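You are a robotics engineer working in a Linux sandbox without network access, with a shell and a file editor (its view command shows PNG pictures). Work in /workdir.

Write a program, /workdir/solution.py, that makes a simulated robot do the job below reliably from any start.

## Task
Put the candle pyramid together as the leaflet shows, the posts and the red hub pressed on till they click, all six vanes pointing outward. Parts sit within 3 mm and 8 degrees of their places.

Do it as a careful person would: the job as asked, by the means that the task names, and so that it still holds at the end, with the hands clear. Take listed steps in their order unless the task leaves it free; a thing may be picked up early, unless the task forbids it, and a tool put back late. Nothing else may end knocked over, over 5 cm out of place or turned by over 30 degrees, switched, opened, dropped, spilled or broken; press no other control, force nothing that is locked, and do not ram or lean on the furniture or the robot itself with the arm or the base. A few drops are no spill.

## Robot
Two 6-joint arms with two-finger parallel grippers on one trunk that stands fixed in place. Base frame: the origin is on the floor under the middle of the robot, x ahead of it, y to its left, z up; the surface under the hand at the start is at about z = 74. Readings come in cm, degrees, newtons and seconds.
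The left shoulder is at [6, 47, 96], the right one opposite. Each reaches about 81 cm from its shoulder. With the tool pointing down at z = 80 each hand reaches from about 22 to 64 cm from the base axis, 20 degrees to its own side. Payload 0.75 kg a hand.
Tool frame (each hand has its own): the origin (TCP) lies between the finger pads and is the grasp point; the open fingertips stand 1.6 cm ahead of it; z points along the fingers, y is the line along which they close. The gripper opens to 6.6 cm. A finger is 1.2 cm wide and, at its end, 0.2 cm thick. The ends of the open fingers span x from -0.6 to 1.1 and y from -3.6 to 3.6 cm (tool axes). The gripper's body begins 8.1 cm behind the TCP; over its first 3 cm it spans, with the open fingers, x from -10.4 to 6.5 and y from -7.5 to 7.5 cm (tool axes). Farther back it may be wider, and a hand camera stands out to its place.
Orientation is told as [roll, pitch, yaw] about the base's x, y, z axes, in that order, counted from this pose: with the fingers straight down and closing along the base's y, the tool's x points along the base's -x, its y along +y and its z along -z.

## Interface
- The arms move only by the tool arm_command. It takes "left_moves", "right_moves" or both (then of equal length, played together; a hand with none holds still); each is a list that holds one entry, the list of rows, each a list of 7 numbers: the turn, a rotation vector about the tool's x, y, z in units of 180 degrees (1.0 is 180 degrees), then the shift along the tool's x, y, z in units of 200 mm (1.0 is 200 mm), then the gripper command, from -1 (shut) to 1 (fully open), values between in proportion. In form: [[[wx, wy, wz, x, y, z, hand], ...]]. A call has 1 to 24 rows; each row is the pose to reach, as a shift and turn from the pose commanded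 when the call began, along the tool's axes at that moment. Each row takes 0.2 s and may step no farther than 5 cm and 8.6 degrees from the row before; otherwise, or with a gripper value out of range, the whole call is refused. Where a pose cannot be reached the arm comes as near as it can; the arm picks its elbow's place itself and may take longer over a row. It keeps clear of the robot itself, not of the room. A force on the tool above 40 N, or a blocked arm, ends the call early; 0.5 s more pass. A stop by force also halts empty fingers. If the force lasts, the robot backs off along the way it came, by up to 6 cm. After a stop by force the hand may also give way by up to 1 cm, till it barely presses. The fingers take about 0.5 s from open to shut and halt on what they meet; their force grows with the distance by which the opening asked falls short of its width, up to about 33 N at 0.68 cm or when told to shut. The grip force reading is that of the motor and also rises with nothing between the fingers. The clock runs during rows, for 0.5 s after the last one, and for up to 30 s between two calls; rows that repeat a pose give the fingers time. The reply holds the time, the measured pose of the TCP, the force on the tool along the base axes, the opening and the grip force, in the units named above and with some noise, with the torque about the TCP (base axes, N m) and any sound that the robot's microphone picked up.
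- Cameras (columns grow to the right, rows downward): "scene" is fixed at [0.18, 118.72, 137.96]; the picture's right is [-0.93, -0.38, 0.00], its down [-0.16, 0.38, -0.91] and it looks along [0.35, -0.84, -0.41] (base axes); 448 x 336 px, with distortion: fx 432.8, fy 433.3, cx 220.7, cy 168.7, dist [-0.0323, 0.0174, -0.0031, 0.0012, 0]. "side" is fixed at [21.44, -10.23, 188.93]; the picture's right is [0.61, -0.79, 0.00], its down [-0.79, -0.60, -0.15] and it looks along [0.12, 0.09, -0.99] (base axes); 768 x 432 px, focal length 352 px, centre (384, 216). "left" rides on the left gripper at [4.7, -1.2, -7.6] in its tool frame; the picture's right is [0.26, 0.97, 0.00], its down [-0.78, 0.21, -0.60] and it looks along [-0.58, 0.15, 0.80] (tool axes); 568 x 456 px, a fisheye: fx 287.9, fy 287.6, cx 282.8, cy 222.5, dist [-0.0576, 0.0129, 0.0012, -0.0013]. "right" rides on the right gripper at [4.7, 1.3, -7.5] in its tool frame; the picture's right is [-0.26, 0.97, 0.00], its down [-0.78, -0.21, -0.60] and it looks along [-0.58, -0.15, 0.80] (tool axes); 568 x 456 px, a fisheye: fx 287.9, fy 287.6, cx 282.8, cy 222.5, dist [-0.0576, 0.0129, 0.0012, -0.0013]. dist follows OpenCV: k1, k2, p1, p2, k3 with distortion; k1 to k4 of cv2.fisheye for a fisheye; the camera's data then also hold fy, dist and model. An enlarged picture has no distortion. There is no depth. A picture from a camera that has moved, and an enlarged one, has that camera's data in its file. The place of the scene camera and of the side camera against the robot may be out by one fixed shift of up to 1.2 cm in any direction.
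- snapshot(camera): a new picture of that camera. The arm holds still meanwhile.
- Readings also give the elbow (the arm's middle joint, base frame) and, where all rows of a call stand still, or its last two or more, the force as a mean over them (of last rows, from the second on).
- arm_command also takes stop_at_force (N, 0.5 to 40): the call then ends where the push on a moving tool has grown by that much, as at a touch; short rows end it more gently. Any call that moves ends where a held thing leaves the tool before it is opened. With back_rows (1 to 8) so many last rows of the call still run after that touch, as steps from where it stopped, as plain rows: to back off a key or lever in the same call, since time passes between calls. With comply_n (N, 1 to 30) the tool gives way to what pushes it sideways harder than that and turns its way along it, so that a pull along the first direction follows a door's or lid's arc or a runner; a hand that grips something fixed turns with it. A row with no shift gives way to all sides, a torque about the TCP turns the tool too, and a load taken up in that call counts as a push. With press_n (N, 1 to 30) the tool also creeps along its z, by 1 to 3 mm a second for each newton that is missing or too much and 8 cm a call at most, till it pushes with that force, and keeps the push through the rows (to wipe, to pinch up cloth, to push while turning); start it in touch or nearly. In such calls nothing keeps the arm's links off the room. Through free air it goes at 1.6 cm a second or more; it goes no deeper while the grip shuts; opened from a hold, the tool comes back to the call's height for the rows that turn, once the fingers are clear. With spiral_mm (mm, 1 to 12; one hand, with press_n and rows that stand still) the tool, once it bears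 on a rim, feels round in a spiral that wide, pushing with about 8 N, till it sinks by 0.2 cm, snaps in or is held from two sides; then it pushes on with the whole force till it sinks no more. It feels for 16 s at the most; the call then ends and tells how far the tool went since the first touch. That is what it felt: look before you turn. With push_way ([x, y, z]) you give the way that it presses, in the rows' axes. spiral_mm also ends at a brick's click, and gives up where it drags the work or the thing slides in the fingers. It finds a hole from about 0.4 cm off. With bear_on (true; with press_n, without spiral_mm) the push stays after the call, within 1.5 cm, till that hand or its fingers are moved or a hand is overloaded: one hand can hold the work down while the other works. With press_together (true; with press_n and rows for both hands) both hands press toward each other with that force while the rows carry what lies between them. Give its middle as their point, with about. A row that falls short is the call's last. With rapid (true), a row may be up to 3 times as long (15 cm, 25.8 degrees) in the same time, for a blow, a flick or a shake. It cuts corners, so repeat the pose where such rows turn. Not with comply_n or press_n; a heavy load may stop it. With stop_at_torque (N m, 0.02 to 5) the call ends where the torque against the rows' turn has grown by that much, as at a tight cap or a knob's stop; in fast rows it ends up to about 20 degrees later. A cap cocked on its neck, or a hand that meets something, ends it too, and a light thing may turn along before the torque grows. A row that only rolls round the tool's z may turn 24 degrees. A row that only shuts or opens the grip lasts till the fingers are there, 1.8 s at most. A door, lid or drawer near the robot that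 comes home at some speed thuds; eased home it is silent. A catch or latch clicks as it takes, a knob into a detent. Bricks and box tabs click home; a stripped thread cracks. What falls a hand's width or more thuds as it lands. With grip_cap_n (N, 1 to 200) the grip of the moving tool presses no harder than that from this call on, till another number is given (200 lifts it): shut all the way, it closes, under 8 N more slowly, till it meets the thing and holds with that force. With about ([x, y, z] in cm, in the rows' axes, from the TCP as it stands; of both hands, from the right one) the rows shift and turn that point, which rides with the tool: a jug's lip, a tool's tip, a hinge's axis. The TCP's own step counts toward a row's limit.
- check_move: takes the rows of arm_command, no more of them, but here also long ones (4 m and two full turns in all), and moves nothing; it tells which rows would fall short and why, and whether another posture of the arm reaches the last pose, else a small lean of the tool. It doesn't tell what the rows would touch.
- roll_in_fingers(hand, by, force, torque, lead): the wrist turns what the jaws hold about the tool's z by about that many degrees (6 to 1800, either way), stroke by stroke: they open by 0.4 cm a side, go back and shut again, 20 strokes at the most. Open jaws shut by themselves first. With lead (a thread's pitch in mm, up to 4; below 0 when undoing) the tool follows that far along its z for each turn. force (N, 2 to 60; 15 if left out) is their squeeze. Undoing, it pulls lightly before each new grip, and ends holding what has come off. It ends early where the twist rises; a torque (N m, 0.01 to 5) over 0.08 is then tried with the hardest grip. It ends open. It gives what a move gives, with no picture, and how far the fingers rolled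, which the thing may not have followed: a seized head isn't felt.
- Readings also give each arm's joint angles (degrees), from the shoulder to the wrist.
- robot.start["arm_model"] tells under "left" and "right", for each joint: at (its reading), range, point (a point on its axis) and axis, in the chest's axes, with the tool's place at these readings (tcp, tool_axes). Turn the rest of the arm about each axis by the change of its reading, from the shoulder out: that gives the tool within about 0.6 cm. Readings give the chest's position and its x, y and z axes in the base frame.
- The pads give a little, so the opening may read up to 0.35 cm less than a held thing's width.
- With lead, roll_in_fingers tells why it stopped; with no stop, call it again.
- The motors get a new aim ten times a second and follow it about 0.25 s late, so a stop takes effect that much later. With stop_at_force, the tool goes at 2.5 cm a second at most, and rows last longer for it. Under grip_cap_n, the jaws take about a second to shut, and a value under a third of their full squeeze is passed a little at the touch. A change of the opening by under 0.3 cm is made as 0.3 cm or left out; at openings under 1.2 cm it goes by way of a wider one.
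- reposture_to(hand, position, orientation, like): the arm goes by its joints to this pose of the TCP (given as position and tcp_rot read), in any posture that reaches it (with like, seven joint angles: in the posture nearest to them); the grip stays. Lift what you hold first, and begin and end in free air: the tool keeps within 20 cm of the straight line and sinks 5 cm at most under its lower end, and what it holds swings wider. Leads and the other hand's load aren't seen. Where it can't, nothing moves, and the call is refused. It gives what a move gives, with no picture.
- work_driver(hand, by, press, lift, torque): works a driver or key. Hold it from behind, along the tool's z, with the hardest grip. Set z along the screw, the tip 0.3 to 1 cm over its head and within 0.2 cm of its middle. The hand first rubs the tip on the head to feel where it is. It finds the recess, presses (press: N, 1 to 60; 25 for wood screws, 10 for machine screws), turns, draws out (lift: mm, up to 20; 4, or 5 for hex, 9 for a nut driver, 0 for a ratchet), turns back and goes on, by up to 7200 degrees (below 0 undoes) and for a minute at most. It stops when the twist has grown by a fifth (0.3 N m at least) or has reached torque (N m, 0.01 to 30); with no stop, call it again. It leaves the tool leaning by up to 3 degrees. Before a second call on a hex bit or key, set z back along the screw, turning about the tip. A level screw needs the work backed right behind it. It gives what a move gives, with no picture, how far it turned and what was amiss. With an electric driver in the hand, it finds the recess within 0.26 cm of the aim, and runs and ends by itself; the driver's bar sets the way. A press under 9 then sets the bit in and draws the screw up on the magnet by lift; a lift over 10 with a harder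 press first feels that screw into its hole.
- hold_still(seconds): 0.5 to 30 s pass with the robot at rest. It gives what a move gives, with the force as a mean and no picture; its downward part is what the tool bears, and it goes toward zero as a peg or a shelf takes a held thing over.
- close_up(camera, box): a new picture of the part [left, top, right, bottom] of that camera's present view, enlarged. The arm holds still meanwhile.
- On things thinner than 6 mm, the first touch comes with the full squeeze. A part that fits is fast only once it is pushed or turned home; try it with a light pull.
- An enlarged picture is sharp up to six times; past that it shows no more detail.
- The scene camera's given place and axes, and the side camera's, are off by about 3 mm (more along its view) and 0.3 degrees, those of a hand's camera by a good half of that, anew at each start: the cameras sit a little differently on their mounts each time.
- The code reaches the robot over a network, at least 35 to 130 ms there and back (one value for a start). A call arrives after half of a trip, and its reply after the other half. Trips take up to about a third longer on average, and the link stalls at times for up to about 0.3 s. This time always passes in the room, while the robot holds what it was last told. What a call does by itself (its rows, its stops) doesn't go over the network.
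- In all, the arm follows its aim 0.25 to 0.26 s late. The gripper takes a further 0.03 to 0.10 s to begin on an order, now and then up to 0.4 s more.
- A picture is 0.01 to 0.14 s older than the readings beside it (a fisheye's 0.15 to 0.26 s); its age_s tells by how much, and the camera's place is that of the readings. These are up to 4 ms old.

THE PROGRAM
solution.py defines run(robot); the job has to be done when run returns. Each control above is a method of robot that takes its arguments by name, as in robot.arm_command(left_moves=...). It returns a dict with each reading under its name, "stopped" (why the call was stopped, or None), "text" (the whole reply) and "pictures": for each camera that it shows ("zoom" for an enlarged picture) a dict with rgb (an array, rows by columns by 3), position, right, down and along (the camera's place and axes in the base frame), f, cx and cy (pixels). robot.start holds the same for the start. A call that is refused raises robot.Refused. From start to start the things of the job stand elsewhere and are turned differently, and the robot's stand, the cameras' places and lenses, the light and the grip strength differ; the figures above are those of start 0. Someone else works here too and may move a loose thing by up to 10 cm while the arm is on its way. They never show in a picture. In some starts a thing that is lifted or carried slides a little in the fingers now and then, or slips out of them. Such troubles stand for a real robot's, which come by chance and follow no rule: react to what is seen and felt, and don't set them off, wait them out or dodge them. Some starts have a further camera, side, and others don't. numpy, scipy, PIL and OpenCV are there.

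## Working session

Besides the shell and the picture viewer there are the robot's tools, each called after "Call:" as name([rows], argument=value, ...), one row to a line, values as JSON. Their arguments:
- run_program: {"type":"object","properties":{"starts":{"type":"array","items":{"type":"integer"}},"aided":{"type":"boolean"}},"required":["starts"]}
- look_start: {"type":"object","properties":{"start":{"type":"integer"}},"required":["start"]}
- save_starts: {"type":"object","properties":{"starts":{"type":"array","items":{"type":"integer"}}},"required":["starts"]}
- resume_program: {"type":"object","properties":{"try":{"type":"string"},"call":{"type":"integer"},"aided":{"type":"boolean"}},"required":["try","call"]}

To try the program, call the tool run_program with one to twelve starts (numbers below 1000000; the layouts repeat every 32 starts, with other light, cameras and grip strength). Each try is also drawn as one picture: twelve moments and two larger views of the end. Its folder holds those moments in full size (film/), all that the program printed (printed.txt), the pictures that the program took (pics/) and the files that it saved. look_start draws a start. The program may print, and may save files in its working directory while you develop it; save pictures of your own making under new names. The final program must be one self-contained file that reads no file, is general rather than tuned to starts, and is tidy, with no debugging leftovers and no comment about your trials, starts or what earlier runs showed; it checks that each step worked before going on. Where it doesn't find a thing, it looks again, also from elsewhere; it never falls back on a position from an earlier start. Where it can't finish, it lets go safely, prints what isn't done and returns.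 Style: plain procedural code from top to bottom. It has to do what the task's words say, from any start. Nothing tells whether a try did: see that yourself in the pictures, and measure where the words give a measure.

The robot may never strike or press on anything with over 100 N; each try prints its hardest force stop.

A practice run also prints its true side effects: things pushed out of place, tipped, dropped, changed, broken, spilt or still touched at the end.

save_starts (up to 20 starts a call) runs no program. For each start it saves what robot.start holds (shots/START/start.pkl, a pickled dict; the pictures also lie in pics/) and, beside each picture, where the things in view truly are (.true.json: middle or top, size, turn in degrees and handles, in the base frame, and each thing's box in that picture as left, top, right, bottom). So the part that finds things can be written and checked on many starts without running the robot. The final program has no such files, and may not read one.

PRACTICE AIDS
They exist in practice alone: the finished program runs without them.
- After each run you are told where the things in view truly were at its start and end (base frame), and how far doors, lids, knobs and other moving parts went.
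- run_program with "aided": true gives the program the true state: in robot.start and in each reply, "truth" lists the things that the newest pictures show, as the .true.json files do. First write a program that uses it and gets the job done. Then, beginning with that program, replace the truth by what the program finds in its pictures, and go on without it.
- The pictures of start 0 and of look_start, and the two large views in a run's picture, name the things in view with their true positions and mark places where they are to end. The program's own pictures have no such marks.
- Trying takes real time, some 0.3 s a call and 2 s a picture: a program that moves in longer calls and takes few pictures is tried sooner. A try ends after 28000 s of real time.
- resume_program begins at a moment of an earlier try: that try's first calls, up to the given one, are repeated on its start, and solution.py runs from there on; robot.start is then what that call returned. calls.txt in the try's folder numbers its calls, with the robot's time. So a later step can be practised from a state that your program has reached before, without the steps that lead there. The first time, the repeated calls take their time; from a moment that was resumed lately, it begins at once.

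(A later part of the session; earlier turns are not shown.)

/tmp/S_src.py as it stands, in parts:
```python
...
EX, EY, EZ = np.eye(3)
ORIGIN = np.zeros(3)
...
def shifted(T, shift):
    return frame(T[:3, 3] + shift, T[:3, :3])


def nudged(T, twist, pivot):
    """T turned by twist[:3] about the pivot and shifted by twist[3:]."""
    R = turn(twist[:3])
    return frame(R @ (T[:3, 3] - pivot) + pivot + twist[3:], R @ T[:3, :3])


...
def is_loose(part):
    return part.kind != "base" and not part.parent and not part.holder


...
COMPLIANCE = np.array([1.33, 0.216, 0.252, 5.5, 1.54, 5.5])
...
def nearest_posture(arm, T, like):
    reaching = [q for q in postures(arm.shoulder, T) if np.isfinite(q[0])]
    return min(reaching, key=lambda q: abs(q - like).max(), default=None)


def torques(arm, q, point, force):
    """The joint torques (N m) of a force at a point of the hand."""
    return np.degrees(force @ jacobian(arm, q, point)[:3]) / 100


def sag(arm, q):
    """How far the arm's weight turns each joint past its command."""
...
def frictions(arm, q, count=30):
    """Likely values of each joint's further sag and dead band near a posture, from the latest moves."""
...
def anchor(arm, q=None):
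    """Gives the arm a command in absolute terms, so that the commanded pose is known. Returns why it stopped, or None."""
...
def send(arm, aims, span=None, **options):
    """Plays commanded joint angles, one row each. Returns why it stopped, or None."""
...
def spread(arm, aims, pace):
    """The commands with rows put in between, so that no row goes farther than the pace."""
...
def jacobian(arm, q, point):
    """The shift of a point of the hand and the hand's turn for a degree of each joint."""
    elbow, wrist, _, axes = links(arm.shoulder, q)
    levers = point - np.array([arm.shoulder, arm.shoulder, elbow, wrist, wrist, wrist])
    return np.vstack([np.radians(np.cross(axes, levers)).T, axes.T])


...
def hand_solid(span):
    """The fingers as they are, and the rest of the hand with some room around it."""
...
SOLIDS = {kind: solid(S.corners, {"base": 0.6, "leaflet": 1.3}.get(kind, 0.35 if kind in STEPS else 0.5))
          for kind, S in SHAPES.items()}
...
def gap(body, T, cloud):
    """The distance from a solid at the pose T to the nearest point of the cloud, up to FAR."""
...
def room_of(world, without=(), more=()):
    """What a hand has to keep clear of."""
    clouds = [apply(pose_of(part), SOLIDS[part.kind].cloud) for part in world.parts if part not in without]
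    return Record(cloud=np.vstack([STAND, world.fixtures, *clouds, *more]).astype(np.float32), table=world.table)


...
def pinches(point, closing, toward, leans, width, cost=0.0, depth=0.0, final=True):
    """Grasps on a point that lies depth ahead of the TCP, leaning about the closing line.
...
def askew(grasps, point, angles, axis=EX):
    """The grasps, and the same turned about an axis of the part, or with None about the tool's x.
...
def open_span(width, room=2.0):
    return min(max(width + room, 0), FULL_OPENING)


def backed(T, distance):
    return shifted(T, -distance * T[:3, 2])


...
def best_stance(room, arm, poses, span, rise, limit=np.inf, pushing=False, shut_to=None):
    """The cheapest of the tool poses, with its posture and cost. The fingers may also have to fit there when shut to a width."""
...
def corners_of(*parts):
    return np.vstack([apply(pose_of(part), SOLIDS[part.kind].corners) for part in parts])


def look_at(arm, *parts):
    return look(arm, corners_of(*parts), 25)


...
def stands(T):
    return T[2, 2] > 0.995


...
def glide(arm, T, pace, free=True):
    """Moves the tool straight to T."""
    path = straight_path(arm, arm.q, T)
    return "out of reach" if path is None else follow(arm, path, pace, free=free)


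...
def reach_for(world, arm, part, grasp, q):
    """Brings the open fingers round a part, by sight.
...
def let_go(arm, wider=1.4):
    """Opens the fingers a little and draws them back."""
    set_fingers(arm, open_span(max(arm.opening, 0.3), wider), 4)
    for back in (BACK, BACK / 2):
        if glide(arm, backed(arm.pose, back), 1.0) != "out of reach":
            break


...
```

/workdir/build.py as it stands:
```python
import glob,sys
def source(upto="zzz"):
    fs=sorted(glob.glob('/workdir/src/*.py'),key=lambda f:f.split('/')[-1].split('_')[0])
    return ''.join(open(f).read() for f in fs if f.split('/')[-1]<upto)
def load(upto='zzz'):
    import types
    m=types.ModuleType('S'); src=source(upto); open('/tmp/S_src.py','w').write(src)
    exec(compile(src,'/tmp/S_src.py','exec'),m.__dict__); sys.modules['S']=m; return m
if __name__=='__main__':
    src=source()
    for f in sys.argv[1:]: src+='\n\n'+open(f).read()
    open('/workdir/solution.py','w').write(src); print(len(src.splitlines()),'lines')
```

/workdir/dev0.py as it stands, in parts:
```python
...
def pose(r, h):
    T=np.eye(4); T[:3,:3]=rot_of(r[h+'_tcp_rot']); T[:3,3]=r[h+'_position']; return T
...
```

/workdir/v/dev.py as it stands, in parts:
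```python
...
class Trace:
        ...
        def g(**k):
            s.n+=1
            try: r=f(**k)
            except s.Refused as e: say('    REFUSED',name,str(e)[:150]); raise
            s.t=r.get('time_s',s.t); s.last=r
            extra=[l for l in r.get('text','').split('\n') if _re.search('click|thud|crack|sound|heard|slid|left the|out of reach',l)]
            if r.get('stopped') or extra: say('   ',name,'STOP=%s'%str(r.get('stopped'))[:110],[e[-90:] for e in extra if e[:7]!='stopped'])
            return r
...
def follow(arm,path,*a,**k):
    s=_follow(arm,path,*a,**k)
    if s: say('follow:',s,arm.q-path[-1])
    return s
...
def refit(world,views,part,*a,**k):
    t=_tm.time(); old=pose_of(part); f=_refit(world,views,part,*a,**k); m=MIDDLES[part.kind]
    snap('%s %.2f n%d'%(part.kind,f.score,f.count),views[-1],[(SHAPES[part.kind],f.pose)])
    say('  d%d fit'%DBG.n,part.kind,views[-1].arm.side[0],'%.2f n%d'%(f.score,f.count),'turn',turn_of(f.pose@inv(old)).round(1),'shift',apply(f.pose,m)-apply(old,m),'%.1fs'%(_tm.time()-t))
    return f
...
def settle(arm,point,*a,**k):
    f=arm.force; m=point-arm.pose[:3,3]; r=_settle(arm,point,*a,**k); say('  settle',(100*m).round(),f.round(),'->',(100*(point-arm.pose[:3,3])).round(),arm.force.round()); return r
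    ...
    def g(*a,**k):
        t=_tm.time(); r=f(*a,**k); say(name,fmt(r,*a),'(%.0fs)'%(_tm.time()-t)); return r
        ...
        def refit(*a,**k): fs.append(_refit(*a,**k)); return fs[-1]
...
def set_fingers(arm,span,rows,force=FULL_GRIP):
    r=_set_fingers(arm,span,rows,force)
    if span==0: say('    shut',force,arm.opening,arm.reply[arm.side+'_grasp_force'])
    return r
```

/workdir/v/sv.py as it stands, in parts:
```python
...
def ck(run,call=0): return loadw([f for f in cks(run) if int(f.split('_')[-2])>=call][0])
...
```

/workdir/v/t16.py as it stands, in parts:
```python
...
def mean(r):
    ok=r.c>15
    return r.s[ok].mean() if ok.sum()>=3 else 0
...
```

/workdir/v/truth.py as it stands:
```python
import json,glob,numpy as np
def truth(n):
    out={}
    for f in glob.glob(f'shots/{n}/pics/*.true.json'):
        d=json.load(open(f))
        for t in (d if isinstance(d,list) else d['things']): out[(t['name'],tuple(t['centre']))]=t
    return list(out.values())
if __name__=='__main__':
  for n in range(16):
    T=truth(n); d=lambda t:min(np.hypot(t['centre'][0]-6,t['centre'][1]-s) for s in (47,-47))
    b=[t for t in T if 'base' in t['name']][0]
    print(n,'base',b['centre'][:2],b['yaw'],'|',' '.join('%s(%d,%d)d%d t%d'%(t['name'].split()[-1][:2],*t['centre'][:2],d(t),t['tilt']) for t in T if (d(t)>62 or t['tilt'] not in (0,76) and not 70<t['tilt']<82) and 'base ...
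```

```bash
cd /workdir; cat v/sv.py | head -70; cat src/g_room.py | sed -n 1,110p; sed -n '/^def lookouts/,/^def tour/p' src/n_survey.py; ls v/x*.py | tail -3
```

```text
from devv import *
from truth import truth
import glob,os
from PIL import Image
class Fake:
    def __init__(s,n): s.start=pickle.load(open(f'/workdir/shots/{n}/start.pkl','rb'))
def survey_data(n):
    d=sorted(glob.glob(f'/workdir/runs/*_start{n}/views.pkl'))[-1]; W=new_world(Fake(n)); views=[]
    for r,fn in zip(pickle.load(open(d,'rb')),sorted(glob.glob(os.path.dirname(d)+'/pics/*_zoom.png')),strict=True):
        rgb=np.array(Image.open(fn).convert('RGB'))
        v=view_of(dict(rgb=rgb,f=r['f'],cx=r['centre'][0],cy=r['centre'][1]),np.ones(3,np.float32)); v.arm,v.joints,v.opening,v.read=W.arms[r['side']],r['joints'],r['opening'],r['read']; v.close=r['base']; locate(v); views.append(v)
    return W,views
def calibrated(n):
    W,V=survey_data(n); W.tuning,W.base=pickle.load(open('/workdir/v/cal2.pkl','rb'))[n]; W.table=W.base[2,3]-2.4
    for k,a in enumerate(W.arms.values()): a.offsets=W.tuning[12*k:12*k+6]; a.mount=nudged(a.given_mount,W.tuning[12*k+6:12*k+12],a.given_mount[:3,3]); take_reading(a,W.robot.start)
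    for v in V:
        locate(v)
        for c in finger_corners(v.opening+0.0): cv2.fillConvexPoly(v.blind,cv2.convexHull(project(v,apply(v.tool,c)).astype(np.int32)),1)
    for a in W.arms.values(): balance_white(a,[v for v in V if v.arm is a])
    return W,V
def mosaic(V,z,res=0.1,x0=20,x1=90,y0=-62,y1=52,far=60):
    X,Y=np.meshgrid(np.arange(x1,x0,-res),np.arange(y1,y0,-res),indexing='ij'); P=np.stack([X,Y,0*X+z],-1); ims=[]
    for v in V:
        px=project(v,P).astype(np.float32); ok=in_sight(v,px)&(norm(P-v.pose[:3,3],axis=-1)<far)
        im=cv2.remap(v.rgb*v.gains,px,None,cv2.INTER_LINEAR); im[~ok]=np.nan; ims.append(im.astype(np.float16))
    import warnings; warnings.simplefilter('ignore')
    return np.nan_to_num(np.nanmedian(np.array(ims),0)).clip(0,255).astype(np.uint8)[:,:,::-1].copy()
def cks(run): return sorted(glob.glob(f'/workdir/runs/{run}/ck_*.pkl'),key=lambda f:int(f.split('_')[-2]))
def ck(run,call=0): return loadw([f for f in cks(run) if int(f.split('_')[-2])>=call][0])
def run_views(run,lo=0,hi=None,W=None):
    """the zoom pictures of the calls lo..hi as views"""
    import json
    W=W or ck(run); hi=hi or int(cks(run)[0].split('_')[-2]); d=f'/workdir/runs/{run}'
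    calls=[int(l.split()[0]) for l in open(d+'/calls.txt') if 'close_up' in l]
    fs=sorted(glob.glob(d+'/pics/*_zoom.png'),key=lambda f:int(os.path.basename(f).split('_')[0])); V=[]
    looks=[json.loads(l) for l in open(d+'/looks.txt')] if os.path.exists(d+'/looks.txt') else None
    sides=['left']*12+['right']*17+['left']*5+(['left']*12+['right']*12)*2
    for k,(c,fn) in enumerate(zip(calls,fs)):
        if not lo<=c<=hi: continue
        p=json.load(open(fn[:-3]+'json')); C=campose(p); a=W.arms[looks[k][0] if looks else sides[k]]
        q=np.array(looks[k][1]) if looks else easiest_postures(a.shoulder,C@inv(a.given_mount))[0]
        if not np.isfinite(q[0]): print('no IK',run,k); continue
        v=view_of(dict(p,rgb=np.array(Image.open(fn).convert('RGB'))),a.gains); v.arm,v.joints,v.opening,v.read,v.call=a,q,looks[k][2] if looks else 6.6,C@inv(a.given_mount),c
        locate(v); mask_fingers(v); V.append(v)
    return W,V


# --------------------------------------------------------- keeping clear of things

FAR = 2.5


def box_corners(xs, ys, zs):
    return np.array([(x, y, z) for x in xs for y in ys for z in zs], float)


def cloud_of(bodies, spacing):
    """Points on the faces of convex bodies."""
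    points = []
    for corners in bodies:
        for a, b, c in corners[ConvexHull(corners).simplices]:
            count = int(1.5 * max(norm(b - a), norm(c - b), norm(a - c)) / spacing) + 1
            u, v = np.mgrid[:count + 1, :count + 1].reshape(2, -1) / count
            points.append((a + u[:, None] * (b - a) + v[:, None] * (c - a))[u + v < 1.001])
    points = np.vstack(points)
    return points[np.unique((points / spacing).round(), axis=0, return_index=True)[1]].astype(np.float32)


def solid(bodies, spacing):
    corners = np.vstack(bodies)
    return Record(planes=np.array([piece(c) for c in bodies], np.float32), corners=corners, low=corners.min(0),
                  high=corners.max(0), bodies=bodies, cloud=cloud_of(bodies, spacing))


def finger_corners(span):
    cuts = ((1.6, -0.5, 0.85, 0, 0.2), (-4.3, -2.7, 2.8, 0.3, 3.1), (-7, -2.7, 2.8, 0.3, 3.1))
    finger = np.vstack([box_corners((x0, x1), (span / 2 + y0, span / 2 + y1), [z]) for z, x0, x1, y0, y1 in cuts])
    return [finger, finger * [1, -1, 1]]


@lru_cache(None)
def hand_solid(span):
    """The fingers as they are, and the rest of the hand with some room around it."""
    camera_box = np.vstack([box_corners([x], (-3, 3), zs) for x, zs in ((-11.2, (-9.1, -13.2)), (-6, (-10.8, -14.2)),
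                                                                        (-3, (-10.8, -13.5)))])
    return solid(finger_corners(span) + [box_corners((-2.7, 2.7), (-7.9, 7.9), (-6.7, -10.6)),
                                         box_corners((2, 6.9), (-3.1, 3.1), (-6.6, -10.3)), camera_box,
                                         box_corners((-4.3, 3.6), (-3.4, 3.4), (-8.5, -24))], 1.0)


SOLIDS = {kind: solid(S.corners, {"base": 0.6, "leaflet": 1.3}.get(kind, 0.35 if kind in STEPS else 0.5))
          for kind, S in SHAPES.items()}
SWEEP = np.array([polar(r, a, z) for r in np.arange(5, 11.7, 1.1) for a in range(0, 360, 6) for z in (2.58 - r / 10, 2.58 + r / 10)])
STAND = cloud_of([box_corners((14, 18), (-58, 58), (74, 84))], 1.2)


def gap(body, T, cloud):
    """The distance from a solid at the pose T to the nearest point of the cloud, up to FAR."""
    local = (cloud - T[:3, 3].astype(np.float32)) @ T[:3, :3].astype(np.float32)
    local = local[((local > body.low - FAR) & (local < body.high + FAR)).all(1)]
    if not len(local):
        return FAR
    planes = body.planes.transpose(1, 0, 2)
    return min(FAR, (planes[..., :3] @ local.T + planes[..., 3:]).max(0).min())


def pose_of(part):
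    if part.holder:
        return part.holder.pose @ part.grip
    return pose_of(part.parent) @ part.seat if part.parent else part.pose


def arm_cloud(arm, q, span):
    elbow, wrist, T, _ = links(arm.shoulder, q)
    middles = np.vstack([np.linspace(arm.shoulder, elbow, 9), np.linspace(elbow, wrist, 9)])
    return np.vstack([apply(T, hand_solid(round(span, 1)).cloud)] + [middles + 4 * way for way in (*np.eye(3), *-np.eye(3))])


def room_of(world, without=(), more=()):
    """What a hand has to keep clear of."""
    clouds = [apply(pose_of(part), SOLIDS[part.kind].cloud) for part in world.parts if part not in without]
    return Record(cloud=np.vstack([STAND, world.fixtures, *clouds, *more]).astype(np.float32), table=world.table)


def room_for(world, arm):
    other = other_arm(world, arm)
    return room_of(world, [arm.load], [arm_cloud(other, other.q, other.opening)])


def sweep_of_vanes(world):
    """Where the seated vanes may be if the rotor has turned unseen."""
    hub = first_of(world, "hub")
    return [Record(cloud=apply(pose_of(hub), SWEEP).astype(np.float32), table=0)] if hub and riders(world, hub) else []


def other_arm(world, arm):
    return world.arms["left" if arm.side == "right" else "right"]


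def free_arms(world, spot):
    return sorted((arm for arm in world.arms.values() if not arm.load), key=lambda arm: norm(arm.shoulder - spot))


def body_gap(room, body, T):
    return min(gap(body, T, room.cloud), (body.corners @ T[2, :3]).min() + T[2, 3] - room.table)


def arm_gap(room, arm, q, span, load=None):
    """How far the forearm, the hand and what it holds stay from everything else."""
    elbow, wrist, T, _ = links(arm.shoulder, q)
    least = body_gap(room, hand_solid(round(span, 1)), T)
    if load and least > 0:
        least = min(least, body_gap(room, SOLIDS[load.kind], T @ load.grip))
    if least > 0:
        way, off = unit(elbow - wrist).astype(np.float32), room.cloud - wrist.astype(np.float32)
def lookouts(world, arm, points, count, distances, ways):
    """Postures from which the camera sees the points from new sides; ways lists from where they were seen."""
    chance, room = world.chance, room_for(world, arm)
    room.table += world.unknown
    turns = np.array([tool_turn(*angles) for angles in chance.uniform((-15, -180, -45), (55, 180, 45), (5000, 3))])
    sights = turns @ SIGHT
    eyes = chance.choice(points, len(turns)) - sights * chance.uniform(*distances, (len(turns), 1))
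    poses = np.array([frame(eye - R @ arm.mount[:3, 3], R) for eye, R in zip(eyes, turns)])
    q, strain = easiest_postures(arm.shoulder, poses)
    easy = (strain < 1.5) & (poses[:, 2, 3] > room.table + 3) & (eyes[:, 0] > 20)
    q, eyes, sights = q[easy], eyes[easy], sights[easy]
    toward, nearness = unit(points - eyes[:, None]), distances[0] / norm(points - eyes[:, None], axis=2)
    worth = ((toward * sights[:, None]).sum(2) > 0.93) * np.minimum(1.4 * nearness, 1) ** 2
    chosen, usable = [], np.ones(len(q), bool)
    while len(chosen) < count and usable.any():
        novelty = np.min([norm(toward - way, axis=2) for way in ways] + [np.full(worth.shape, 0.6)], 0)
        seen = sum(way.any(1) for way in ways)
        k = np.argmax(usable * (0.01 + (worth * novelty / (1 + seen) ** 1.5).sum(1)))
        usable[k] = False
        if all(arm_gap(r, arm, q[k], FULL_OPENING, arm.load) > 2.4 for r in (room, *sweep_of_vanes(world))):
            chosen.append(q[k])
            ways.append(toward[k] * (worth[k] > 0)[:, None])
    return chosen


def tour(world, arm, points, count, distances, ways, framed=None):
v/x1.py
v/x2.py
v/x3.py
```

```bash
cd /workdir; cat > /tmp/t1.py <<'EOF'
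from sv import *
for run,call in (('053_start124',562),('051_start76',509)):
    W=ck(run,call); arm=W.arms['right']
    part=max((p for p in W.parts if p.kind=='vane' and is_loose(p) and stands(p.pose)),key=lambda p:p.pose[0,3]); print(run,part.pose[:3,3])
    room=room_of(W,[part]); room.table=min(room.table,corners_of(part)[:,2].min())-0.05
    for a in (0,13,20,25,30,35,42):
      for z,depth in ((1.05,0.8),(1.96-0.565*np.tan(np.radians(a)),1.25)):
        out=[]
        for lean in range(-60,61,15):
            pt=z*EZ
            gs=askew(pinches(pt,EY,-EZ,[lean],1.2,0,depth),pt,(a,-a))
            poses=part.pose@np.array([g.pose for g in gs[2:]])
            st=best_stance(room,arm,poses,open_span(1.2+a/35),3)
            out.append('%d:%.1f'%(lean,st.cost))
        print(a,round(z,2),depth,' '.join(out))
    for lean in (15,30,45,60):
        gs=pinches(1.18*EZ,EX,-EZ,[lean,-lean],1.13,2.5,2.05,False); poses=part.pose@np.array([g.pose for g in gs])
        print('foreaft',lean,best_stance(room,arm,poses,3.1,3).cost)
EOF
./py /tmp/t1.py; cat v/x3.py | head -30
```

```text
053_start124 [ 69.65 -18.85  75.82]
0 1.05 0.8 -60:inf -45:inf -30:inf -15:inf 0:inf 15:inf 30:inf 45:inf 60:inf
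0 1.96 1.25 -60:inf -45:inf -30:inf -15:inf 0:inf 15:inf 30:inf 45:inf 60:inf
13 1.05 0.8 -60:inf -45:inf -30:inf -15:inf 0:inf 15:inf 30:inf 45:inf 60:inf
13 1.83 1.25 -60:inf -45:inf -30:inf -15:inf 0:inf 15:inf 30:inf 45:inf 60:inf
20 1.05 0.8 -60:inf -45:inf -30:inf -15:inf 0:inf 15:inf 30:inf 45:inf 60:inf
20 1.75 1.25 -60:inf -45:inf -30:inf -15:inf 0:inf 15:inf 30:inf 45:inf 60:inf
25 1.05 0.8 -60:inf -45:inf -30:inf -15:inf 0:inf 15:inf 30:inf 45:inf 60:inf
25 1.7 1.25 -60:inf -45:inf -30:inf -15:inf 0:inf 15:11.6 30:7.6 45:inf 60:inf
30 1.05 0.8 -60:inf -45:inf -30:inf -15:inf 0:inf 15:4.9 30:4.3 45:inf 60:inf
30 1.63 1.25 -60:inf -45:inf -30:inf -15:inf 0:inf 15:2.7 30:2.4 45:9.1 60:inf
35 1.05 0.8 -60:inf -45:inf -30:inf -15:inf 0:8.4 15:1.8 30:2.0 45:8.1 60:inf
35 1.56 1.25 -60:inf -45:inf -30:inf -15:inf 0:5.8 15:1.4 30:1.5 45:5.8 60:inf
42 1.05 0.8 -60:inf -45:inf -30:inf -15:inf 0:2.3 15:1.8 30:1.9 45:5.8 60:inf
42 1.45 1.25 -60:inf -45:inf -30:inf -15:inf 0:1.9 15:1.5 30:1.5 45:3.1 60:inf
foreaft 15 inf
foreaft 30 inf
foreaft 45 1.1215534496472603
foreaft 60 1.4944942265031755
051_start76 [ 63.71 -29.07  75.86]
0 1.05 0.8 -60:inf -45:inf -30:inf -15:inf 0:11.4 15:3.1 30:3.0 45:5.3 60:inf
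0 1.96 1.25 -60:inf -45:inf -30:inf -15:inf 0:10.6 15:2.1 30:1.7 45:2.5 60:inf
13 1.05 0.8 -60:inf -45:inf -30:inf -15:2.5 0:1.3 15:1.3 30:1.6 45:inf 60:inf
13 1.83 1.25 -60:inf -45:inf -30:inf -15:1.1 0:0.2 15:0.2 30:0.3 45:0.9 60:3.1
20 1.05 0.8 -60:inf -45:inf -30:inf -15:inf 0:1.4 15:inf 30:inf 45:inf 60:inf
20 1.75 1.25 -60:inf -45:inf -30:2.8 -15:0.2 0:0.1 15:0.2 30:0.3 45:1.0 60:2.8
25 1.05 0.8 -60:inf -45:inf -30:inf -15:inf 0:inf 15:inf 30:inf 45:inf 60:inf
25 1.7 1.25 -60:inf -45:inf -30:1.8 -15:0.2 0:0.1 15:0.4 30:0.5 45:1.4 60:3.2
30 1.05 0.8 -60:inf -45:inf -30:inf -15:inf 0:inf 15:inf 30:inf 45:inf 60:inf
30 1.63 1.25 -60:inf -45:inf -30:1.8 -15:0.5 0:0.4 15:1.5 30:1.0 45:2.1 60:inf
35 1.05 0.8 -60:inf -45:inf -30:inf -15:inf 0:inf 15:inf 30:inf 45:inf 60:inf
35 1.56 1.25 -60:inf -45:inf -30:inf -15:1.3 0:1.6 15:3.3 30:inf 45:inf 60:inf
42 1.05 0.8 -60:inf -45:inf -30:inf -15:inf 0:inf 15:inf 30:inf 45:inf 60:inf
42 1.45 1.25 -60:inf -45:inf -30:inf -15:inf 0:inf 15:inf 30:inf 45:inf 60:inf
foreaft 15 0.015830176717016486
foreaft 30 0.16197740560333856
foreaft 45 1.9198120084906007
foreaft 60 inf
_glide=glide
def glide(arm,T,pace,free=True):
    r=_glide(arm,T,pace,free)
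    if not free and arm.opening<0.05: say('    glide',r,T[:3,3],arm.pose[:3,3],arm.force)
    return r
DBG.stop=lambda world: not free_seats(world,'vane')
```

```bash
cd /workdir; cat > v/x4.py <<'EOF'
def wiggle(arm,T,point,h0,h1,n=16):
    path=[arm.q]
    for k in range(1,n+1):
        ph=2*np.pi*k/8; amp=min(1,k/2,(n-k)/2)
        P=shifted(nudged(T,np.r_[amp*4*np.cos(ph),amp*4*np.sin(ph),amp*6*np.sin(1.5*ph),ORIGIN],point-4*EZ),(h0+(h1-h0)*k/n)*EZ)
        q=nearest_posture(arm,P,path[-1])
        if q is not None: path.append(q)
    return follow(arm,path[1:],1.0,free=False)
def turn_base(world): pass
def finish(world): pass
def assemble(world):
    arm=world.arms['right']
    part=max((p for p in world.parts if p.kind=='vane' and is_loose(p) and stands(p.pose)),key=lambda p:p.pose[0,3])
    far=part.pose[0,3]>67; rng=np.random.default_rng(int(arm.lens['f']*1000))
    trials=[(g,f,m) for g in ('A','B') for f in (200,10) for m in ('s','w')]; trials=[trials[k] for k in rng.permutation(8)]
    z0=part.pose[2,3]
    for n,(g,f,m) in enumerate(trials):
        room=room_of(world,[part]); room.table=min(room.table,corners_of(part)[:,2].min())-0.05
        if g=='A': gs=pinches(1.18*EZ,EX,-EZ,[45,-45] if far else [30,-30],1.13,2.5,2.05,False)
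        else:
            a=33 if far else 20; pt=(1.96-0.565*np.tan(np.radians(a)))*EZ
            gs=askew(pinches(pt,EY,-EZ,[15,30],1.2,0,1.25),pt,(a,-a))[4:]
        st=best_stance(room,arm,part.pose@np.array([x.pose for x in gs]),open_span(gs[0].width),3)
        if st.cost==np.inf: print(g,'no stance'); continue
        if reach_for(world,arm,part,gs[st.index],st.q) is None: print(g,'no reach'); part.lost=False; continue
        seat=part.pose.copy(); T=arm.pose.copy(); set_fingers(arm,0,5,f); out='%s %3d %s o%.2f:'%(g,f,m,arm.opening); h0=0
        for h in (0.9,1.8,2.7) if n<7 else (1.8,3.5):
            stop=glide(arm,shifted(T,h*EZ),1.0,free=False) if m=='s' else wiggle(arm,T,seat[:3,3],h0,h); h0=h
            part.pose=shifted(seat,arm.pose[:3,3]-T[:3,3]); v=[look_at(arm,part)]; f1=refit(world,v,part,(6,6,6,.5,.5,.5),1.0)
            part.pose=seat; f2=refit(world,v,part,(6,6,6,.5,.5,.5),1.0); fb=max(f1,f2,key=lambda x:x.score); rise=fb.pose[2,3]-seat[2,3]
            out+=' [%.1f hand %.2f vane %.2f (%.2f) o%.2f F%.0f %s]'%(h,arm.pose[2,3]-T[2,3],rise,fb.score,arm.opening,arm.force[2],(stop or '')[-25:])
            if n<7 and rise>0.3 or arm.opening<0.3: break
        print(out)
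        if n==7: break
        if arm.opening>0.3: glide(arm,T,0.7,free=False); settle(arm,T[:3,3])
        set_fingers(arm,open_span(1.2),4); let_go(arm)
        fb=refit(world,[look_at(arm,part)],part,(6,6,6,.5,.5,.5),1.0)
        if fb.score<0.4 or fb.pose[2,2]<0.98: print('out of the rack',fb.score,fb.pose[:3,3]); break
        part.pose=fb.pose
EOF
python3 build.py v/dev.py v/x4.py; nproc
```

```text
2776 lines
2
```

Call:
run_program(starts=[1020,1052,1084,1116,1004])

```text
start 1020: the program ran to its end; ended at 355 s after 210 calls; force stops 0; side effects: pyramid vane2 is still touched; picture: runs/054_start1020/film.png
truly, at the start (base frame, cm): pyramid base middle [53.6, -2.3, 75.9], turned 7.0 degrees; turntable middle [65.0, 18.2, 84.2], turned -90.0 degrees; fir tree middle [39.8, 38.6, 77.4], turned -75.0 degrees; candle middle [43.5, -31.3, 77.7], turned -90.0 degrees; fir tree middle [38.2, 12.9, 77.4], turned 179.0 degrees; candle middle [43.5, -36.8, 77.7], turned -90.0 degrees; fir tree middle [52.9, 24.7, 77.4], turned -78.0 degrees; candle middle [43.5, -42.3, 77.7], turned -90.0 degrees; three-armed crown middle [65.7, 33.5, 75.3], turned 83.0 degrees; vane middle [54.7, -32.6, 75.3], turned 27.0 degrees; vane middle [61.0, -22.0, 75.5], turned 74.0 degrees; vane middle [69.0, -23.2, 76.3], turned -90.0 degrees; vane middle [65.0, -45.7, 75.1], turned -132.0 degrees; vane middle [78.1, -31.2, 75.1], turned -54.0 degrees; vane middle [65.3, -34.2, 75.5], turned -138.0 degrees; post middle [46.0, 36.7, 82.4], turned -90.0 degrees
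truly, at the end (base frame, cm): pyramid base middle [53.6, -2.3, 75.9], turned 7.0 degrees; turntable middle [65.0, 18.2, 84.2], turned -90.0 degrees; fir tree middle [39.8, 38.6, 77.4], turned -75.0 degrees; candle middle [43.5, -31.3, 77.7], turned -90.0 degrees; fir tree middle [38.2, 12.9, 77.4], turned 179.0 degrees; candle middle [43.5, -36.8, 77.7], turned -90.0 degrees; fir tree middle [52.9, 24.7, 77.4], turned -78.0 degrees; candle middle [43.5, -42.3, 77.7], turned -90.0 degrees; three-armed crown middle [65.7, 33.5, 75.3], turned 83.0 degrees; vane middle [54.7, -32.6, 75.3], turned 27.0 degrees; vane middle [61.0, -22.0, 75.5], turned 74.0 degrees; vane middle [69.0, -23.1, 79.8], turned -91.0 degrees; vane middle [65.0, -45.7, 75.1], turned -132.0 degrees; vane middle [78.1, -31.2, 75.1], turned -54.0 degrees; vane middle [65.3, -34.2, 75.5], turned -138.0 degrees; post middle [46.0, 36.7, 82.4], turned -90.0 degrees
B 200 s o1.60: [0.9 hand 1.13 vane -0.02 (0.75) o0.00 F-1 e is now the measured one]
B  10 s o1.75: [0.9 hand 0.51 vane 0.17 (0.73) o0.68 F-2 ] [1.8 hand 1.25 vane 0.05 (0.76) o0.00 F0 e is now the measured one]
A 200 s o1.10: [0.9 hand 0.11 vane 0.04 (0.69) o1.10 F-7 ] [1.8 hand 0.15 vane 0.09 (0.70) o1.10 F-14 ] [2.7 hand 0.29 vane 0.19 (0.70) o1.10 F-14 ]
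B  10 w o1.94: [0.9 hand 0.45 vane 0.03 (0.73) o0.87 F8 ] [1.8 hand 0.71 vane 0.06 (0.75) o0.00 F1 e is now the measured one]
B 200 w o1.67: [0.9 hand 0.97 vane -0.05 (0.75) o0.00 F0 e is now the measured one]
A  10 s o1.14: [0.9 hand 0.04 vane -0.06 (0.68) o1.14 F-7 ] [1.8 hand 0.36 vane -0.03 (0.71) o1.14 F-10 ] [2.7 hand 2.08 vane -0.05 (0.71) o0.00 F-1 e is now the measured one]
A  10 w o1.14: [0.9 hand 0.88 vane 0.50 (0.72) o1.14 F3 ]
A 200 w o1.10: [1.8 hand 1.21 vane 1.03 (0.82) o1.10 F1 ] [3.5 hand 3.36 vane 3.25 (0.78) o1.10 F2 ]

start 1052: the program ran to its end; ended at 511 s after 279 calls; force stops 0; side effects: none; picture: runs/054_start1052/film.png
truly, at the start (base frame, cm): pyramid base middle [53.6, -2.3, 75.9], turned 7.0 degrees; turntable middle [65.0, 18.2, 84.2], turned -90.0 degrees; fir tree middle [39.8, 38.6, 77.4], turned -75.0 degrees; candle middle [43.5, -31.3, 77.7], turned -90.0 degrees; fir tree middle [38.2, 12.9, 77.4], turned 179.0 degrees; candle middle [43.5, -36.8, 77.7], turned -90.0 degrees; fir tree middle [52.9, 24.7, 77.4], turned -78.0 degrees; candle middle [43.5, -42.3, 77.7], turned -90.0 degrees; three-armed crown middle [65.7, 33.5, 75.3], turned 83.0 degrees; vane middle [54.7, -32.6, 75.3], turned 27.0 degrees; vane middle [61.0, -22.0, 75.5], turned 74.0 degrees; vane middle [69.0, -23.2, 76.3], turned -90.0 degrees; vane middle [65.0, -45.7, 75.1], turned -132.0 degrees; vane middle [78.1, -31.2, 75.1], turned -54.0 degrees; vane middle [65.3, -34.2, 75.5], turned -138.0 degrees; post middle [46.0, 36.7, 82.4], turned -90.0 degrees
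truly, at the end (base frame, cm): pyramid base middle [53.6, -2.3, 75.9], turned 7.0 degrees; turntable middle [65.0, 18.2, 84.2], turned -90.0 degrees; fir tree middle [39.8, 38.6, 77.4], turned -75.0 degrees; candle middle [43.5, -31.3, 77.7], turned -90.0 degrees; fir tree middle [38.2, 12.9, 77.4], turned 179.0 degrees; candle middle [43.5, -36.8, 77.7], turned -90.0 degrees; fir tree middle [52.9, 24.7, 77.4], turned -78.0 degrees; candle middle [43.5, -42.3, 77.7], turned -90.0 degrees; three-armed crown middle [65.7, 33.5, 75.3], turned 83.0 degrees; vane middle [54.7, -32.6, 75.3], turned 27.0 degrees; vane middle [61.0, -22.0, 75.5], turned 74.0 degrees; vane middle [69.0, -23.2, 76.3], turned -90.0 degrees; vane middle [65.0, -45.7, 75.1], turned -132.0 degrees; vane middle [78.1, -31.2, 75.1], turned -54.0 degrees; vane middle [65.3, -34.2, 75.5], turned -138.0 degrees; post middle [46.0, 36.7, 82.4], turned -90.0 degrees
B 200 s o1.39: [0.9 hand 0.95 vane 0.03 (0.74) o0.00 F1 e is now the measured one]
B  10 s o1.85: [0.9 hand 0.11 vane -0.04 (0.81) o1.44 F-3 ] [1.8 hand 1.57 vane 0.05 (0.86) o0.00 F-1 e is now the measured one]
A 200 s o1.08: [0.9 hand 0.15 vane 0.04 (0.72) o1.08 F-8 ] [1.8 hand 0.23 vane 0.07 (0.75) o1.08 F-14 ] [2.7 hand 0.37 vane 0.15 (0.76) o1.09 F-16 ]
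B no stance
B no stance
A  10 s o1.12: [0.9 hand 0.04 vane -0.01 (0.74) o1.12 F-8 ] [1.8 hand 0.33 vane 0.04 (0.72) o1.12 F-11 ] [2.7 hand 2.58 vane 0.21 (0.65) o0.00 F1 e is now the measured one]
A  10 w o1.12: [0.9 hand 0.68 vane -0.15 (0.72) o0.00 F-0 e is now the measured one]
A 200 w o1.08: [1.8 hand 0.85 vane 0.02 (0.63) o0.00 F-0 e is now the measured one]

start 1084: the program ran to its end; ended at 307 s after 196 calls; force stops 0; side effects: none; picture: runs/054_start1084/film.png
truly, at the start (base frame, cm): pyramid base middle [53.6, -2.3, 75.9], turned 7.0 degrees; turntable middle [65.0, 18.3, 84.2], turned -90.0 degrees; fir tree middle [39.8, 38.7, 77.4], turned -75.0 degrees; candle middle [43.5, -31.3, 77.7], turned -90.0 degrees; fir tree middle [38.2, 13.0, 77.4], turned 179.0 degrees; candle middle [43.5, -36.8, 77.7], turned -90.0 degrees; fir tree middle [52.9, 24.7, 77.4], turned -78.0 degrees; candle middle [43.5, -42.3, 77.7], turned -90.0 degrees; three-armed crown middle [65.7, 33.5, 75.3], turned 84.0 degrees; vane middle [54.7, -32.6, 75.3], turned 27.0 degrees; vane middle [61.0, -22.0, 75.5], turned 74.0 degrees; vane middle [69.0, -23.2, 76.3], turned -90.0 degrees; vane middle [65.0, -45.7, 75.1], turned -132.0 degrees; vane middle [78.1, -31.2, 75.1], turned -54.0 degrees; vane middle [65.3, -34.2, 75.5], turned -138.0 degrees; post middle [46.0, 36.7, 82.4], turned -90.0 degrees
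truly, at the end (base frame, cm): pyramid base middle [53.6, -2.3, 75.9], turned 7.0 degrees; turntable middle [65.0, 18.3, 84.2], turned -90.0 degrees; fir tree middle [39.8, 38.7, 77.4], turned -75.0 degrees; candle middle [43.5, -31.3, 77.7], turned -90.0 degrees; fir tree middle [38.2, 13.0, 77.4], turned 179.0 degrees; candle middle [43.5, -36.8, 77.7], turned -90.0 degrees; fir tree middle [52.9, 24.7, 77.4], turned -78.0 degrees; candle middle [43.5, -42.3, 77.7], turned -90.0 degrees; three-armed crown middle [65.7, 33.5, 75.3], turned 84.0 degrees; vane middle [54.7, -32.6, 75.3], turned 27.0 degrees; vane middle [61.0, -22.0, 75.5], turned 74.0 degrees; vane middle [69.0, -23.2, 76.6], turned -90.0 degrees; vane middle [65.0, -45.7, 75.1], turned -132.0 degrees; vane middle [78.1, -31.2, 75.1], turned -54.0 degrees; vane middle [65.3, -34.2, 75.5], turned -138.0 degrees; post middle [46.0, 36.7, 82.4], turned -90.0 degrees
B 200 s o1.40: [0.9 hand 0.22 vane -0.06 (0.77) o1.27 F-5 ] [1.8 hand 1.40 vane -0.00 (0.57) o0.00 F1 e is now the measured one]
B  10 s o1.77: [0.9 hand 0.51 vane 0.09 (0.84) o0.60 F3 ] [1.8 hand 1.24 vane -0.01 (0.85) o0.00 F-0 e is now the measured one]
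A 200 s o1.09: [0.9 hand 0.04 vane 0.01 (0.86) o1.09 F-10 ] [1.8 hand 0.19 vane 0.09 (0.87) o1.10 F-14 ] [2.7 hand 0.30 vane 0.13 (0.87) o1.10 F-17 ]
B  10 w o1.40: [0.9 hand 0.49 vane 0.49 (0.00) o0.00 F-0 e is now the measured one]
B 200 w o1.36: [0.9 hand 0.62 vane 0.62 (0.00) o0.00 F1 e is now the measured one]
A  10 s o1.14: [0.9 hand 0.03 vane -0.02 (0.87) o1.14 F-8 ] [1.8 hand 1.58 vane -0.03 (0.79) o0.00 F-1 e is now the measured one]
A  10 w o1.14: [0.9 hand 0.88 vane 0.02 (0.82) o0.00 F3 e is now the measured one]
A 200 w o1.09: [1.8 hand 1.29 vane 0.52 (0.78) o0.00 F1 e is now the measured one]

start 1116: the program ran to its end; ended at 315 s after 191 calls; force stops 0; side effects: none; picture: runs/054_start1116/film.png
truly, at the start (base frame, cm): pyramid base middle [53.6, -2.3, 75.9], turned 7.0 degrees; turntable middle [65.0, 18.2, 84.2], turned -90.0 degrees; fir tree middle [39.8, 38.6, 77.4], turned -75.0 degrees; candle middle [43.5, -31.3, 77.7], turned -90.0 degrees; fir tree middle [38.2, 12.9, 77.4], turned 179.0 degrees; candle middle [43.5, -36.8, 77.7], turned -90.0 degrees; fir tree middle [52.9, 24.7, 77.4], turned -78.0 degrees; candle middle [43.5, -42.3, 77.7], turned -90.0 degrees; three-armed crown middle [65.7, 33.5, 75.3], turned 83.0 degrees; vane middle [54.7, -32.6, 75.3], turned 27.0 degrees; vane middle [61.0, -22.0, 75.5], turned 74.0 degrees; vane middle [69.0, -23.2, 76.3], turned -90.0 degrees; vane middle [65.0, -45.7, 75.1], turned -132.0 degrees; vane middle [78.1, -31.2, 75.1], turned -54.0 degrees; vane middle [65.3, -34.2, 75.5], turned -138.0 degrees; post middle [46.0, 36.7, 82.4], turned -90.0 degrees
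truly, at the end (base frame, cm): pyramid base middle [53.6, -2.3, 75.9], turned 7.0 degrees; turntable middle [65.0, 18.2, 84.2], turned -90.0 degrees; fir tree middle [39.8, 38.6, 77.4], turned -75.0 degrees; candle middle [43.5, -31.3, 77.7], turned -90.0 degrees; fir tree middle [38.2, 12.9, 77.4], turned 179.0 degrees; candle middle [43.5, -36.8, 77.7], turned -90.0 degrees; fir tree middle [52.9, 24.7, 77.4], turned -78.0 degrees; candle middle [43.5, -42.3, 77.7], turned -90.0 degrees; three-armed crown middle [65.7, 33.5, 75.3], turned 83.0 degrees; vane middle [54.7, -32.6, 75.3], turned 27.0 degrees; vane middle [61.0, -22.0, 75.5], turned 74.0 degrees; vane middle [69.0, -23.2, 76.3], turned -90.0 degrees; vane middle [65.0, -45.7, 75.1], turned -132.0 degrees; vane middle [78.1, -31.2, 75.1], turned -54.0 degrees; vane middle [65.3, -34.2, 75.5], turned -138.0 degrees; post middle [46.0, 36.7, 82.4], turned -90.0 degrees
B 200 s o1.51: [0.9 hand 0.10 vane 0.01 (0.81) o1.37 F-3 ] [1.8 hand 1.63 vane 0.03 (0.71) o0.00 F-4 e is now the measured one]
B  10 s o1.76: [0.9 hand 0.36 vane 0.02 (0.84) o1.15 F1 ] [1.8 hand 0.66 vane 0.06 (0.87) o0.31 F-1 ] [2.7 hand 1.09 vane 0.06 (0.85) o0.00 F1 e is now the measured one]
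A 200 s o1.09: [0.9 hand 0.11 vane 0.00 (0.86) o1.09 F-9 ] [1.8 hand 0.17 vane 0.07 (0.89) o1.09 F-13 ] [2.7 hand 0.43 vane 0.14 (0.88) o1.09 F-16 ]
B  10 w o1.99: [0.9 hand 0.12 vane 0.26 (0.82) o1.51 F5 ] [1.8 hand 0.93 vane 0.34 (0.86) o0.00 F0 e is now the measured one]
B no stance
A  10 s o1.12: [0.9 hand 0.36 vane 0.41 (0.86) o1.12 F-6 ]
A  10 w o1.15: [0.9 hand 0.75 vane -0.31 (0.82) o0.00 F2 e is now the measured one]
A 200 w o1.09: [1.8 hand 0.86 vane 0.02 (0.77) o0.00 F-3 e is now the measured one]

start 1004: the program ran to its end; ended at 425 s after 242 calls; force stops 0; side effects: none; picture: runs/054_start1004/film.png
truly, at the start (base frame, cm): pyramid base middle [52.8, 2.8, 75.9], turned 1.0 degrees; turntable middle [60.0, 23.3, 84.2], turned -90.0 degrees; fir tree middle [35.7, 39.1, 77.4], turned 155.0 degrees; candle middle [38.5, -26.3, 77.7], turned -90.0 degrees; fir tree middle [35.4, 29.9, 77.4], turned -86.0 degrees; candle middle [38.5, -31.8, 77.7], turned -90.0 degrees; fir tree middle [37.9, -0.1, 77.4], turned 161.0 degrees; candle middle [38.5, -37.3, 77.7], turned -90.0 degrees; three-armed crown middle [53.4, 41.9, 75.3], turned 158.0 degrees; vane middle [50.1, -21.5, 75.1], turned 55.0 degrees; vane middle [72.3, -22.0, 75.1], turned -120.0 degrees; vane middle [56.6, -12.0, 75.2], turned -179.0 degrees; vane middle [50.3, -43.7, 75.1], turned -111.0 degrees; vane middle [44.4, -32.9, 75.1], turned -107.0 degrees; vane middle [64.0, -32.7, 76.3], turned -90.0 degrees; post middle [41.0, 41.7, 82.4], turned -90.0 degrees
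truly, at the end (base frame, cm): pyramid base middle [52.8, 2.8, 75.9], turned 1.0 degrees; turntable middle [60.0, 23.3, 84.2], turned -90.0 degrees; fir tree middle [35.7, 39.1, 77.4], turned 155.0 degrees; candle middle [38.5, -26.3, 77.7], turned -90.0 degrees; fir tree middle [35.4, 29.9, 77.4], turned -86.0 degrees; candle middle [38.5, -31.8, 77.7], turned -90.0 degrees; fir tree middle [37.9, -0.1, 77.4], turned 161.0 degrees; candle middle [38.5, -37.3, 77.7], turned -90.0 degrees; three-armed crown middle [53.4, 41.9, 75.3], turned 158.0 degrees; vane middle [50.1, -21.5, 75.1], turned 55.0 degrees; vane middle [72.3, -22.0, 75.1], turned -120.0 degrees; vane middle [56.6, -12.0, 75.2], turned -179.0 degrees; vane middle [50.3, -43.7, 75.1], turned -111.0 degrees; vane middle [44.4, -32.9, 75.1], turned -107.0 degrees; vane middle [63.9, -32.8, 76.7], turned -90.0 degrees; post middle [41.0, 41.7, 82.4], turned -90.0 degrees
B 200 s o1.22: [0.9 hand 0.16 vane -0.06 (0.76) o1.18 F-8 ] [1.8 hand 0.33 vane -0.01 (0.76) o1.12 F-13 ] [2.7 hand 2.55 vane -0.06 (0.46) o0.00 F-0 e is now the measured one]
B  10 s o1.31: [0.9 hand 0.85 vane 0.85 (0.00) o0.00 F-3 e is now the measured one]
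A 200 s o1.09: [0.9 hand 0.79 vane 0.71 (0.79) o1.09 F-4 ]
B  10 w o1.25: [0.9 hand 0.49 vane -0.01 (0.45) o0.00 F2 e is now the measured one]
B 200 w o1.22: [0.9 hand 0.57 vane 0.57 (0.00) o0.00 F1 e is now the measured one]
A  10 s o1.12: [0.9 hand 0.20 vane 0.12 (0.75) o1.12 F-8 ] [1.8 hand 1.61 vane -0.08 (0.78) o0.00 F-1 e is now the measured one]
A  10 w o1.12: [0.9 hand 0.83 vane 0.65 (0.82) o1.12 F2 ]
A 200 w o1.06: [1.8 hand 1.50 vane 0.36 (0.76) o0.00 F-0 e is now the measured one]
```

```bash
cd /workdir; cat > v/x4.py <<'EOF'
def pull(arm,start,point,F):
    if not arm.anchored: anchor(arm)
    extra,band=(v.mean(0) for v in frictions(arm,start)); load=torques(arm,start,point,F)
    aim=start-arm.offsets-sag(arm,start)-extra+COMPLIANCE*load+band*np.tanh(load/0.3)
    return send(arm,spread(arm,[aim],0.5)+[aim]*2)
def turn_base(world): pass
def finish(world): pass
def assemble(world):
    arm=world.arms['right']
    part=max((p for p in world.parts if p.kind=='vane' and is_loose(p) and stands(p.pose)),key=lambda p:p.pose[0,3])
    far=part.pose[0,3]>67; rng=np.random.default_rng(int(arm.lens['f']*1000))
    trials=[(45,0,0),(45,.2,0),(45,-.2,0),(45,0,.2),(45,0,-.2),(45,.4,0),(60,0,0),(60,.2,0)]; trials=[trials[k] for k in rng.permutation(8)]+[(45,0,0)]
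    for n,(lean,fx,fy) in enumerate(trials):
        room=room_of(world,[part]); room.table=min(room.table,corners_of(part)[:,2].min())-0.05
        gs=pinches(1.18*EZ,EX,-EZ,[lean,-lean],1.13,2.5,2.05,False) if lean==45 else pinches(1.72*EZ,EX,-EZ,[lean,-lean],1.13,2.5,1.75,False)
        st=best_stance(room,arm,part.pose@np.array([x.pose for x in gs]),open_span(gs[0].width),3)
        if st.cost==np.inf: print(lean,'no stance'); continue
        if reach_for(world,arm,part,gs[st.index],st.q) is None: print('no reach'); part.lost=False; continue
        seat=part.pose.copy(); set_fingers(arm,0,5); T=arm.pose.copy(); q0=arm.q; out='%d %.1f %.1f o%.2f:'%(lean,fx,fy,arm.opening); last=n==8
        for F in (3,5,7,10) if not last else (4,4,5,5,6,6,7,7,8,8):
            d=max(arm.pose[2,3]-T[2,3],0)*EZ; q=nearest_posture(arm,shifted(T,d),q0)
            stop=pull(arm,q,seat[:3,3]+d,F*np.array([fx,fy,1.0])); m=arm.pose[:3,3]-T[:3,3]
            out+=' [%d: %d %d %d F%d %d %d]'%(F,*(100*m),*arm.force)
            if m[2]>(1.5 if last else 0.45) or arm.opening<0.3: break
        part.pose=shifted(seat,m); v=[look_at(arm,part)]; f1=refit(world,v,part,(6,6,6,.5,.5,.5),1.0)
        part.pose=seat; f2=refit(world,v,part,(6,6,6,.5,.5,.5),1.0); fb=max(f1,f2,key=lambda x:x.score); rise=fb.pose[2,3]-seat[2,3]
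        print(out,'vane %.2f (%.2f) o%.2f'%(rise,fb.score,arm.opening))
        if last: break
        if arm.opening>0.3: glide(arm,T,0.7,free=False); settle(arm,T[:3,3])
        set_fingers(arm,open_span(1.2),4); let_go(arm)
        fb=refit(world,[look_at(arm,part)],part,(6,6,6,.5,.5,.5),1.0)
        if fb.score<0.4 or fb.pose[2,2]<0.98: print('out of the rack',fb.score,fb.pose[:3,3]); break
        part.pose=fb.pose
EOF
python3 build.py v/dev.py v/x4.py; cat > /tmp/t1.py <<'EOF'
from sv import *
W=ck('053_start124',562); arm=W.arms['right']
part=max((p for p in W.parts if p.kind=='vane' and is_loose(p) and stands(p.pose)),key=lambda p:p.pose[0,3])
room=room_of(W,[part]); room.table=min(room.table,corners_of(part)[:,2].min())-0.05
for lean,z,d in ((45,1.18,2.05),(60,1.72,1.75),(60,1.8,1.6),(60,1.9,1.5),(70,2.0,1.5)):
    gs=pinches(z*EZ,EX,-EZ,[lean,-lean],1.13,2.5,d,False); poses=part.pose@np.array([g.pose for g in gs])
    st=best_stance(room,arm,poses,3.1,3)
    if st.cost==np.inf: print(lean,'none'); continue
    g=gs[st.index]; J=jacobian(arm,st.q,st.pose[:3,3]+1.4*st.pose[:3,2])[:3]
    C=J@np.diag(COMPLIANCE)@np.degrees(J).T/100
    print(lean,st.cost,st.q,'gap',[min(gap(hand_solid(s),backed(g.pose,b),SOLIDS['vane'].cloud) for b in (0,1.5)) for s in (1.2,2.3,3.1)],'x',g.pose[:3,0],'F for 1cm up',np.linalg.solve(C,EZ),'move per N',C@EZ)
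EOF
./py /tmp/t1.py
```

```text
2770 lines
45 1.1215534496472603 [ 29.69  59.54  56.16 -39.76  30.47  58.63] gap [np.float32(0.036394536), np.float32(0.1402868), np.float32(0.13956416)] x [ 0.   -0.71 -0.71] F for 1cm up [-10.84  -4.44   9.15] move per N [0.14 0.05 0.3 ]
60 1.5090431074209287 [ 31.56  58.62  67.17  89.18 -25.67 -70.5 ] gap [np.float32(0.033847094), np.float32(0.1258887), np.float32(0.13233364)] x [ 0.   -0.5  -0.87] F for 1cm up [-14.13  -5.67   9.49] move per N [0.12 0.04 0.31]
60 1.5549054759275145 [ 31.49  58.82  66.73  89.64 -25.61 -71.06] gap [np.float32(0.034261048), np.float32(0.06080258), np.float32(0.022333741)] x [ 0.   -0.5  -0.87] F for 1cm up [-14.15  -5.67   9.48] move per N [0.12 0.04 0.31]
60 1.5766474369218233 [ 31.44  58.9   66.45  90.03 -25.56 -71.52] gap [np.float32(0.036006033), np.float32(0.03874767), np.float32(-0.02766633)] x [ 0.   -0.5  -0.87] F for 1cm up [-14.14  -5.66   9.45] move per N [0.12 0.04 0.31]
70 1.6589585860545801 [ 32.47  60.91  69.84  63.91 -32.99 -45.62] gap [np.float32(0.034205616), np.float32(0.013215065), np.float32(-0.06724167)] x [ 0.   -0.34 -0.94] F for 1cm up [-13.19  -5.24   8.14] move per N [0.12 0.05 0.36]
```

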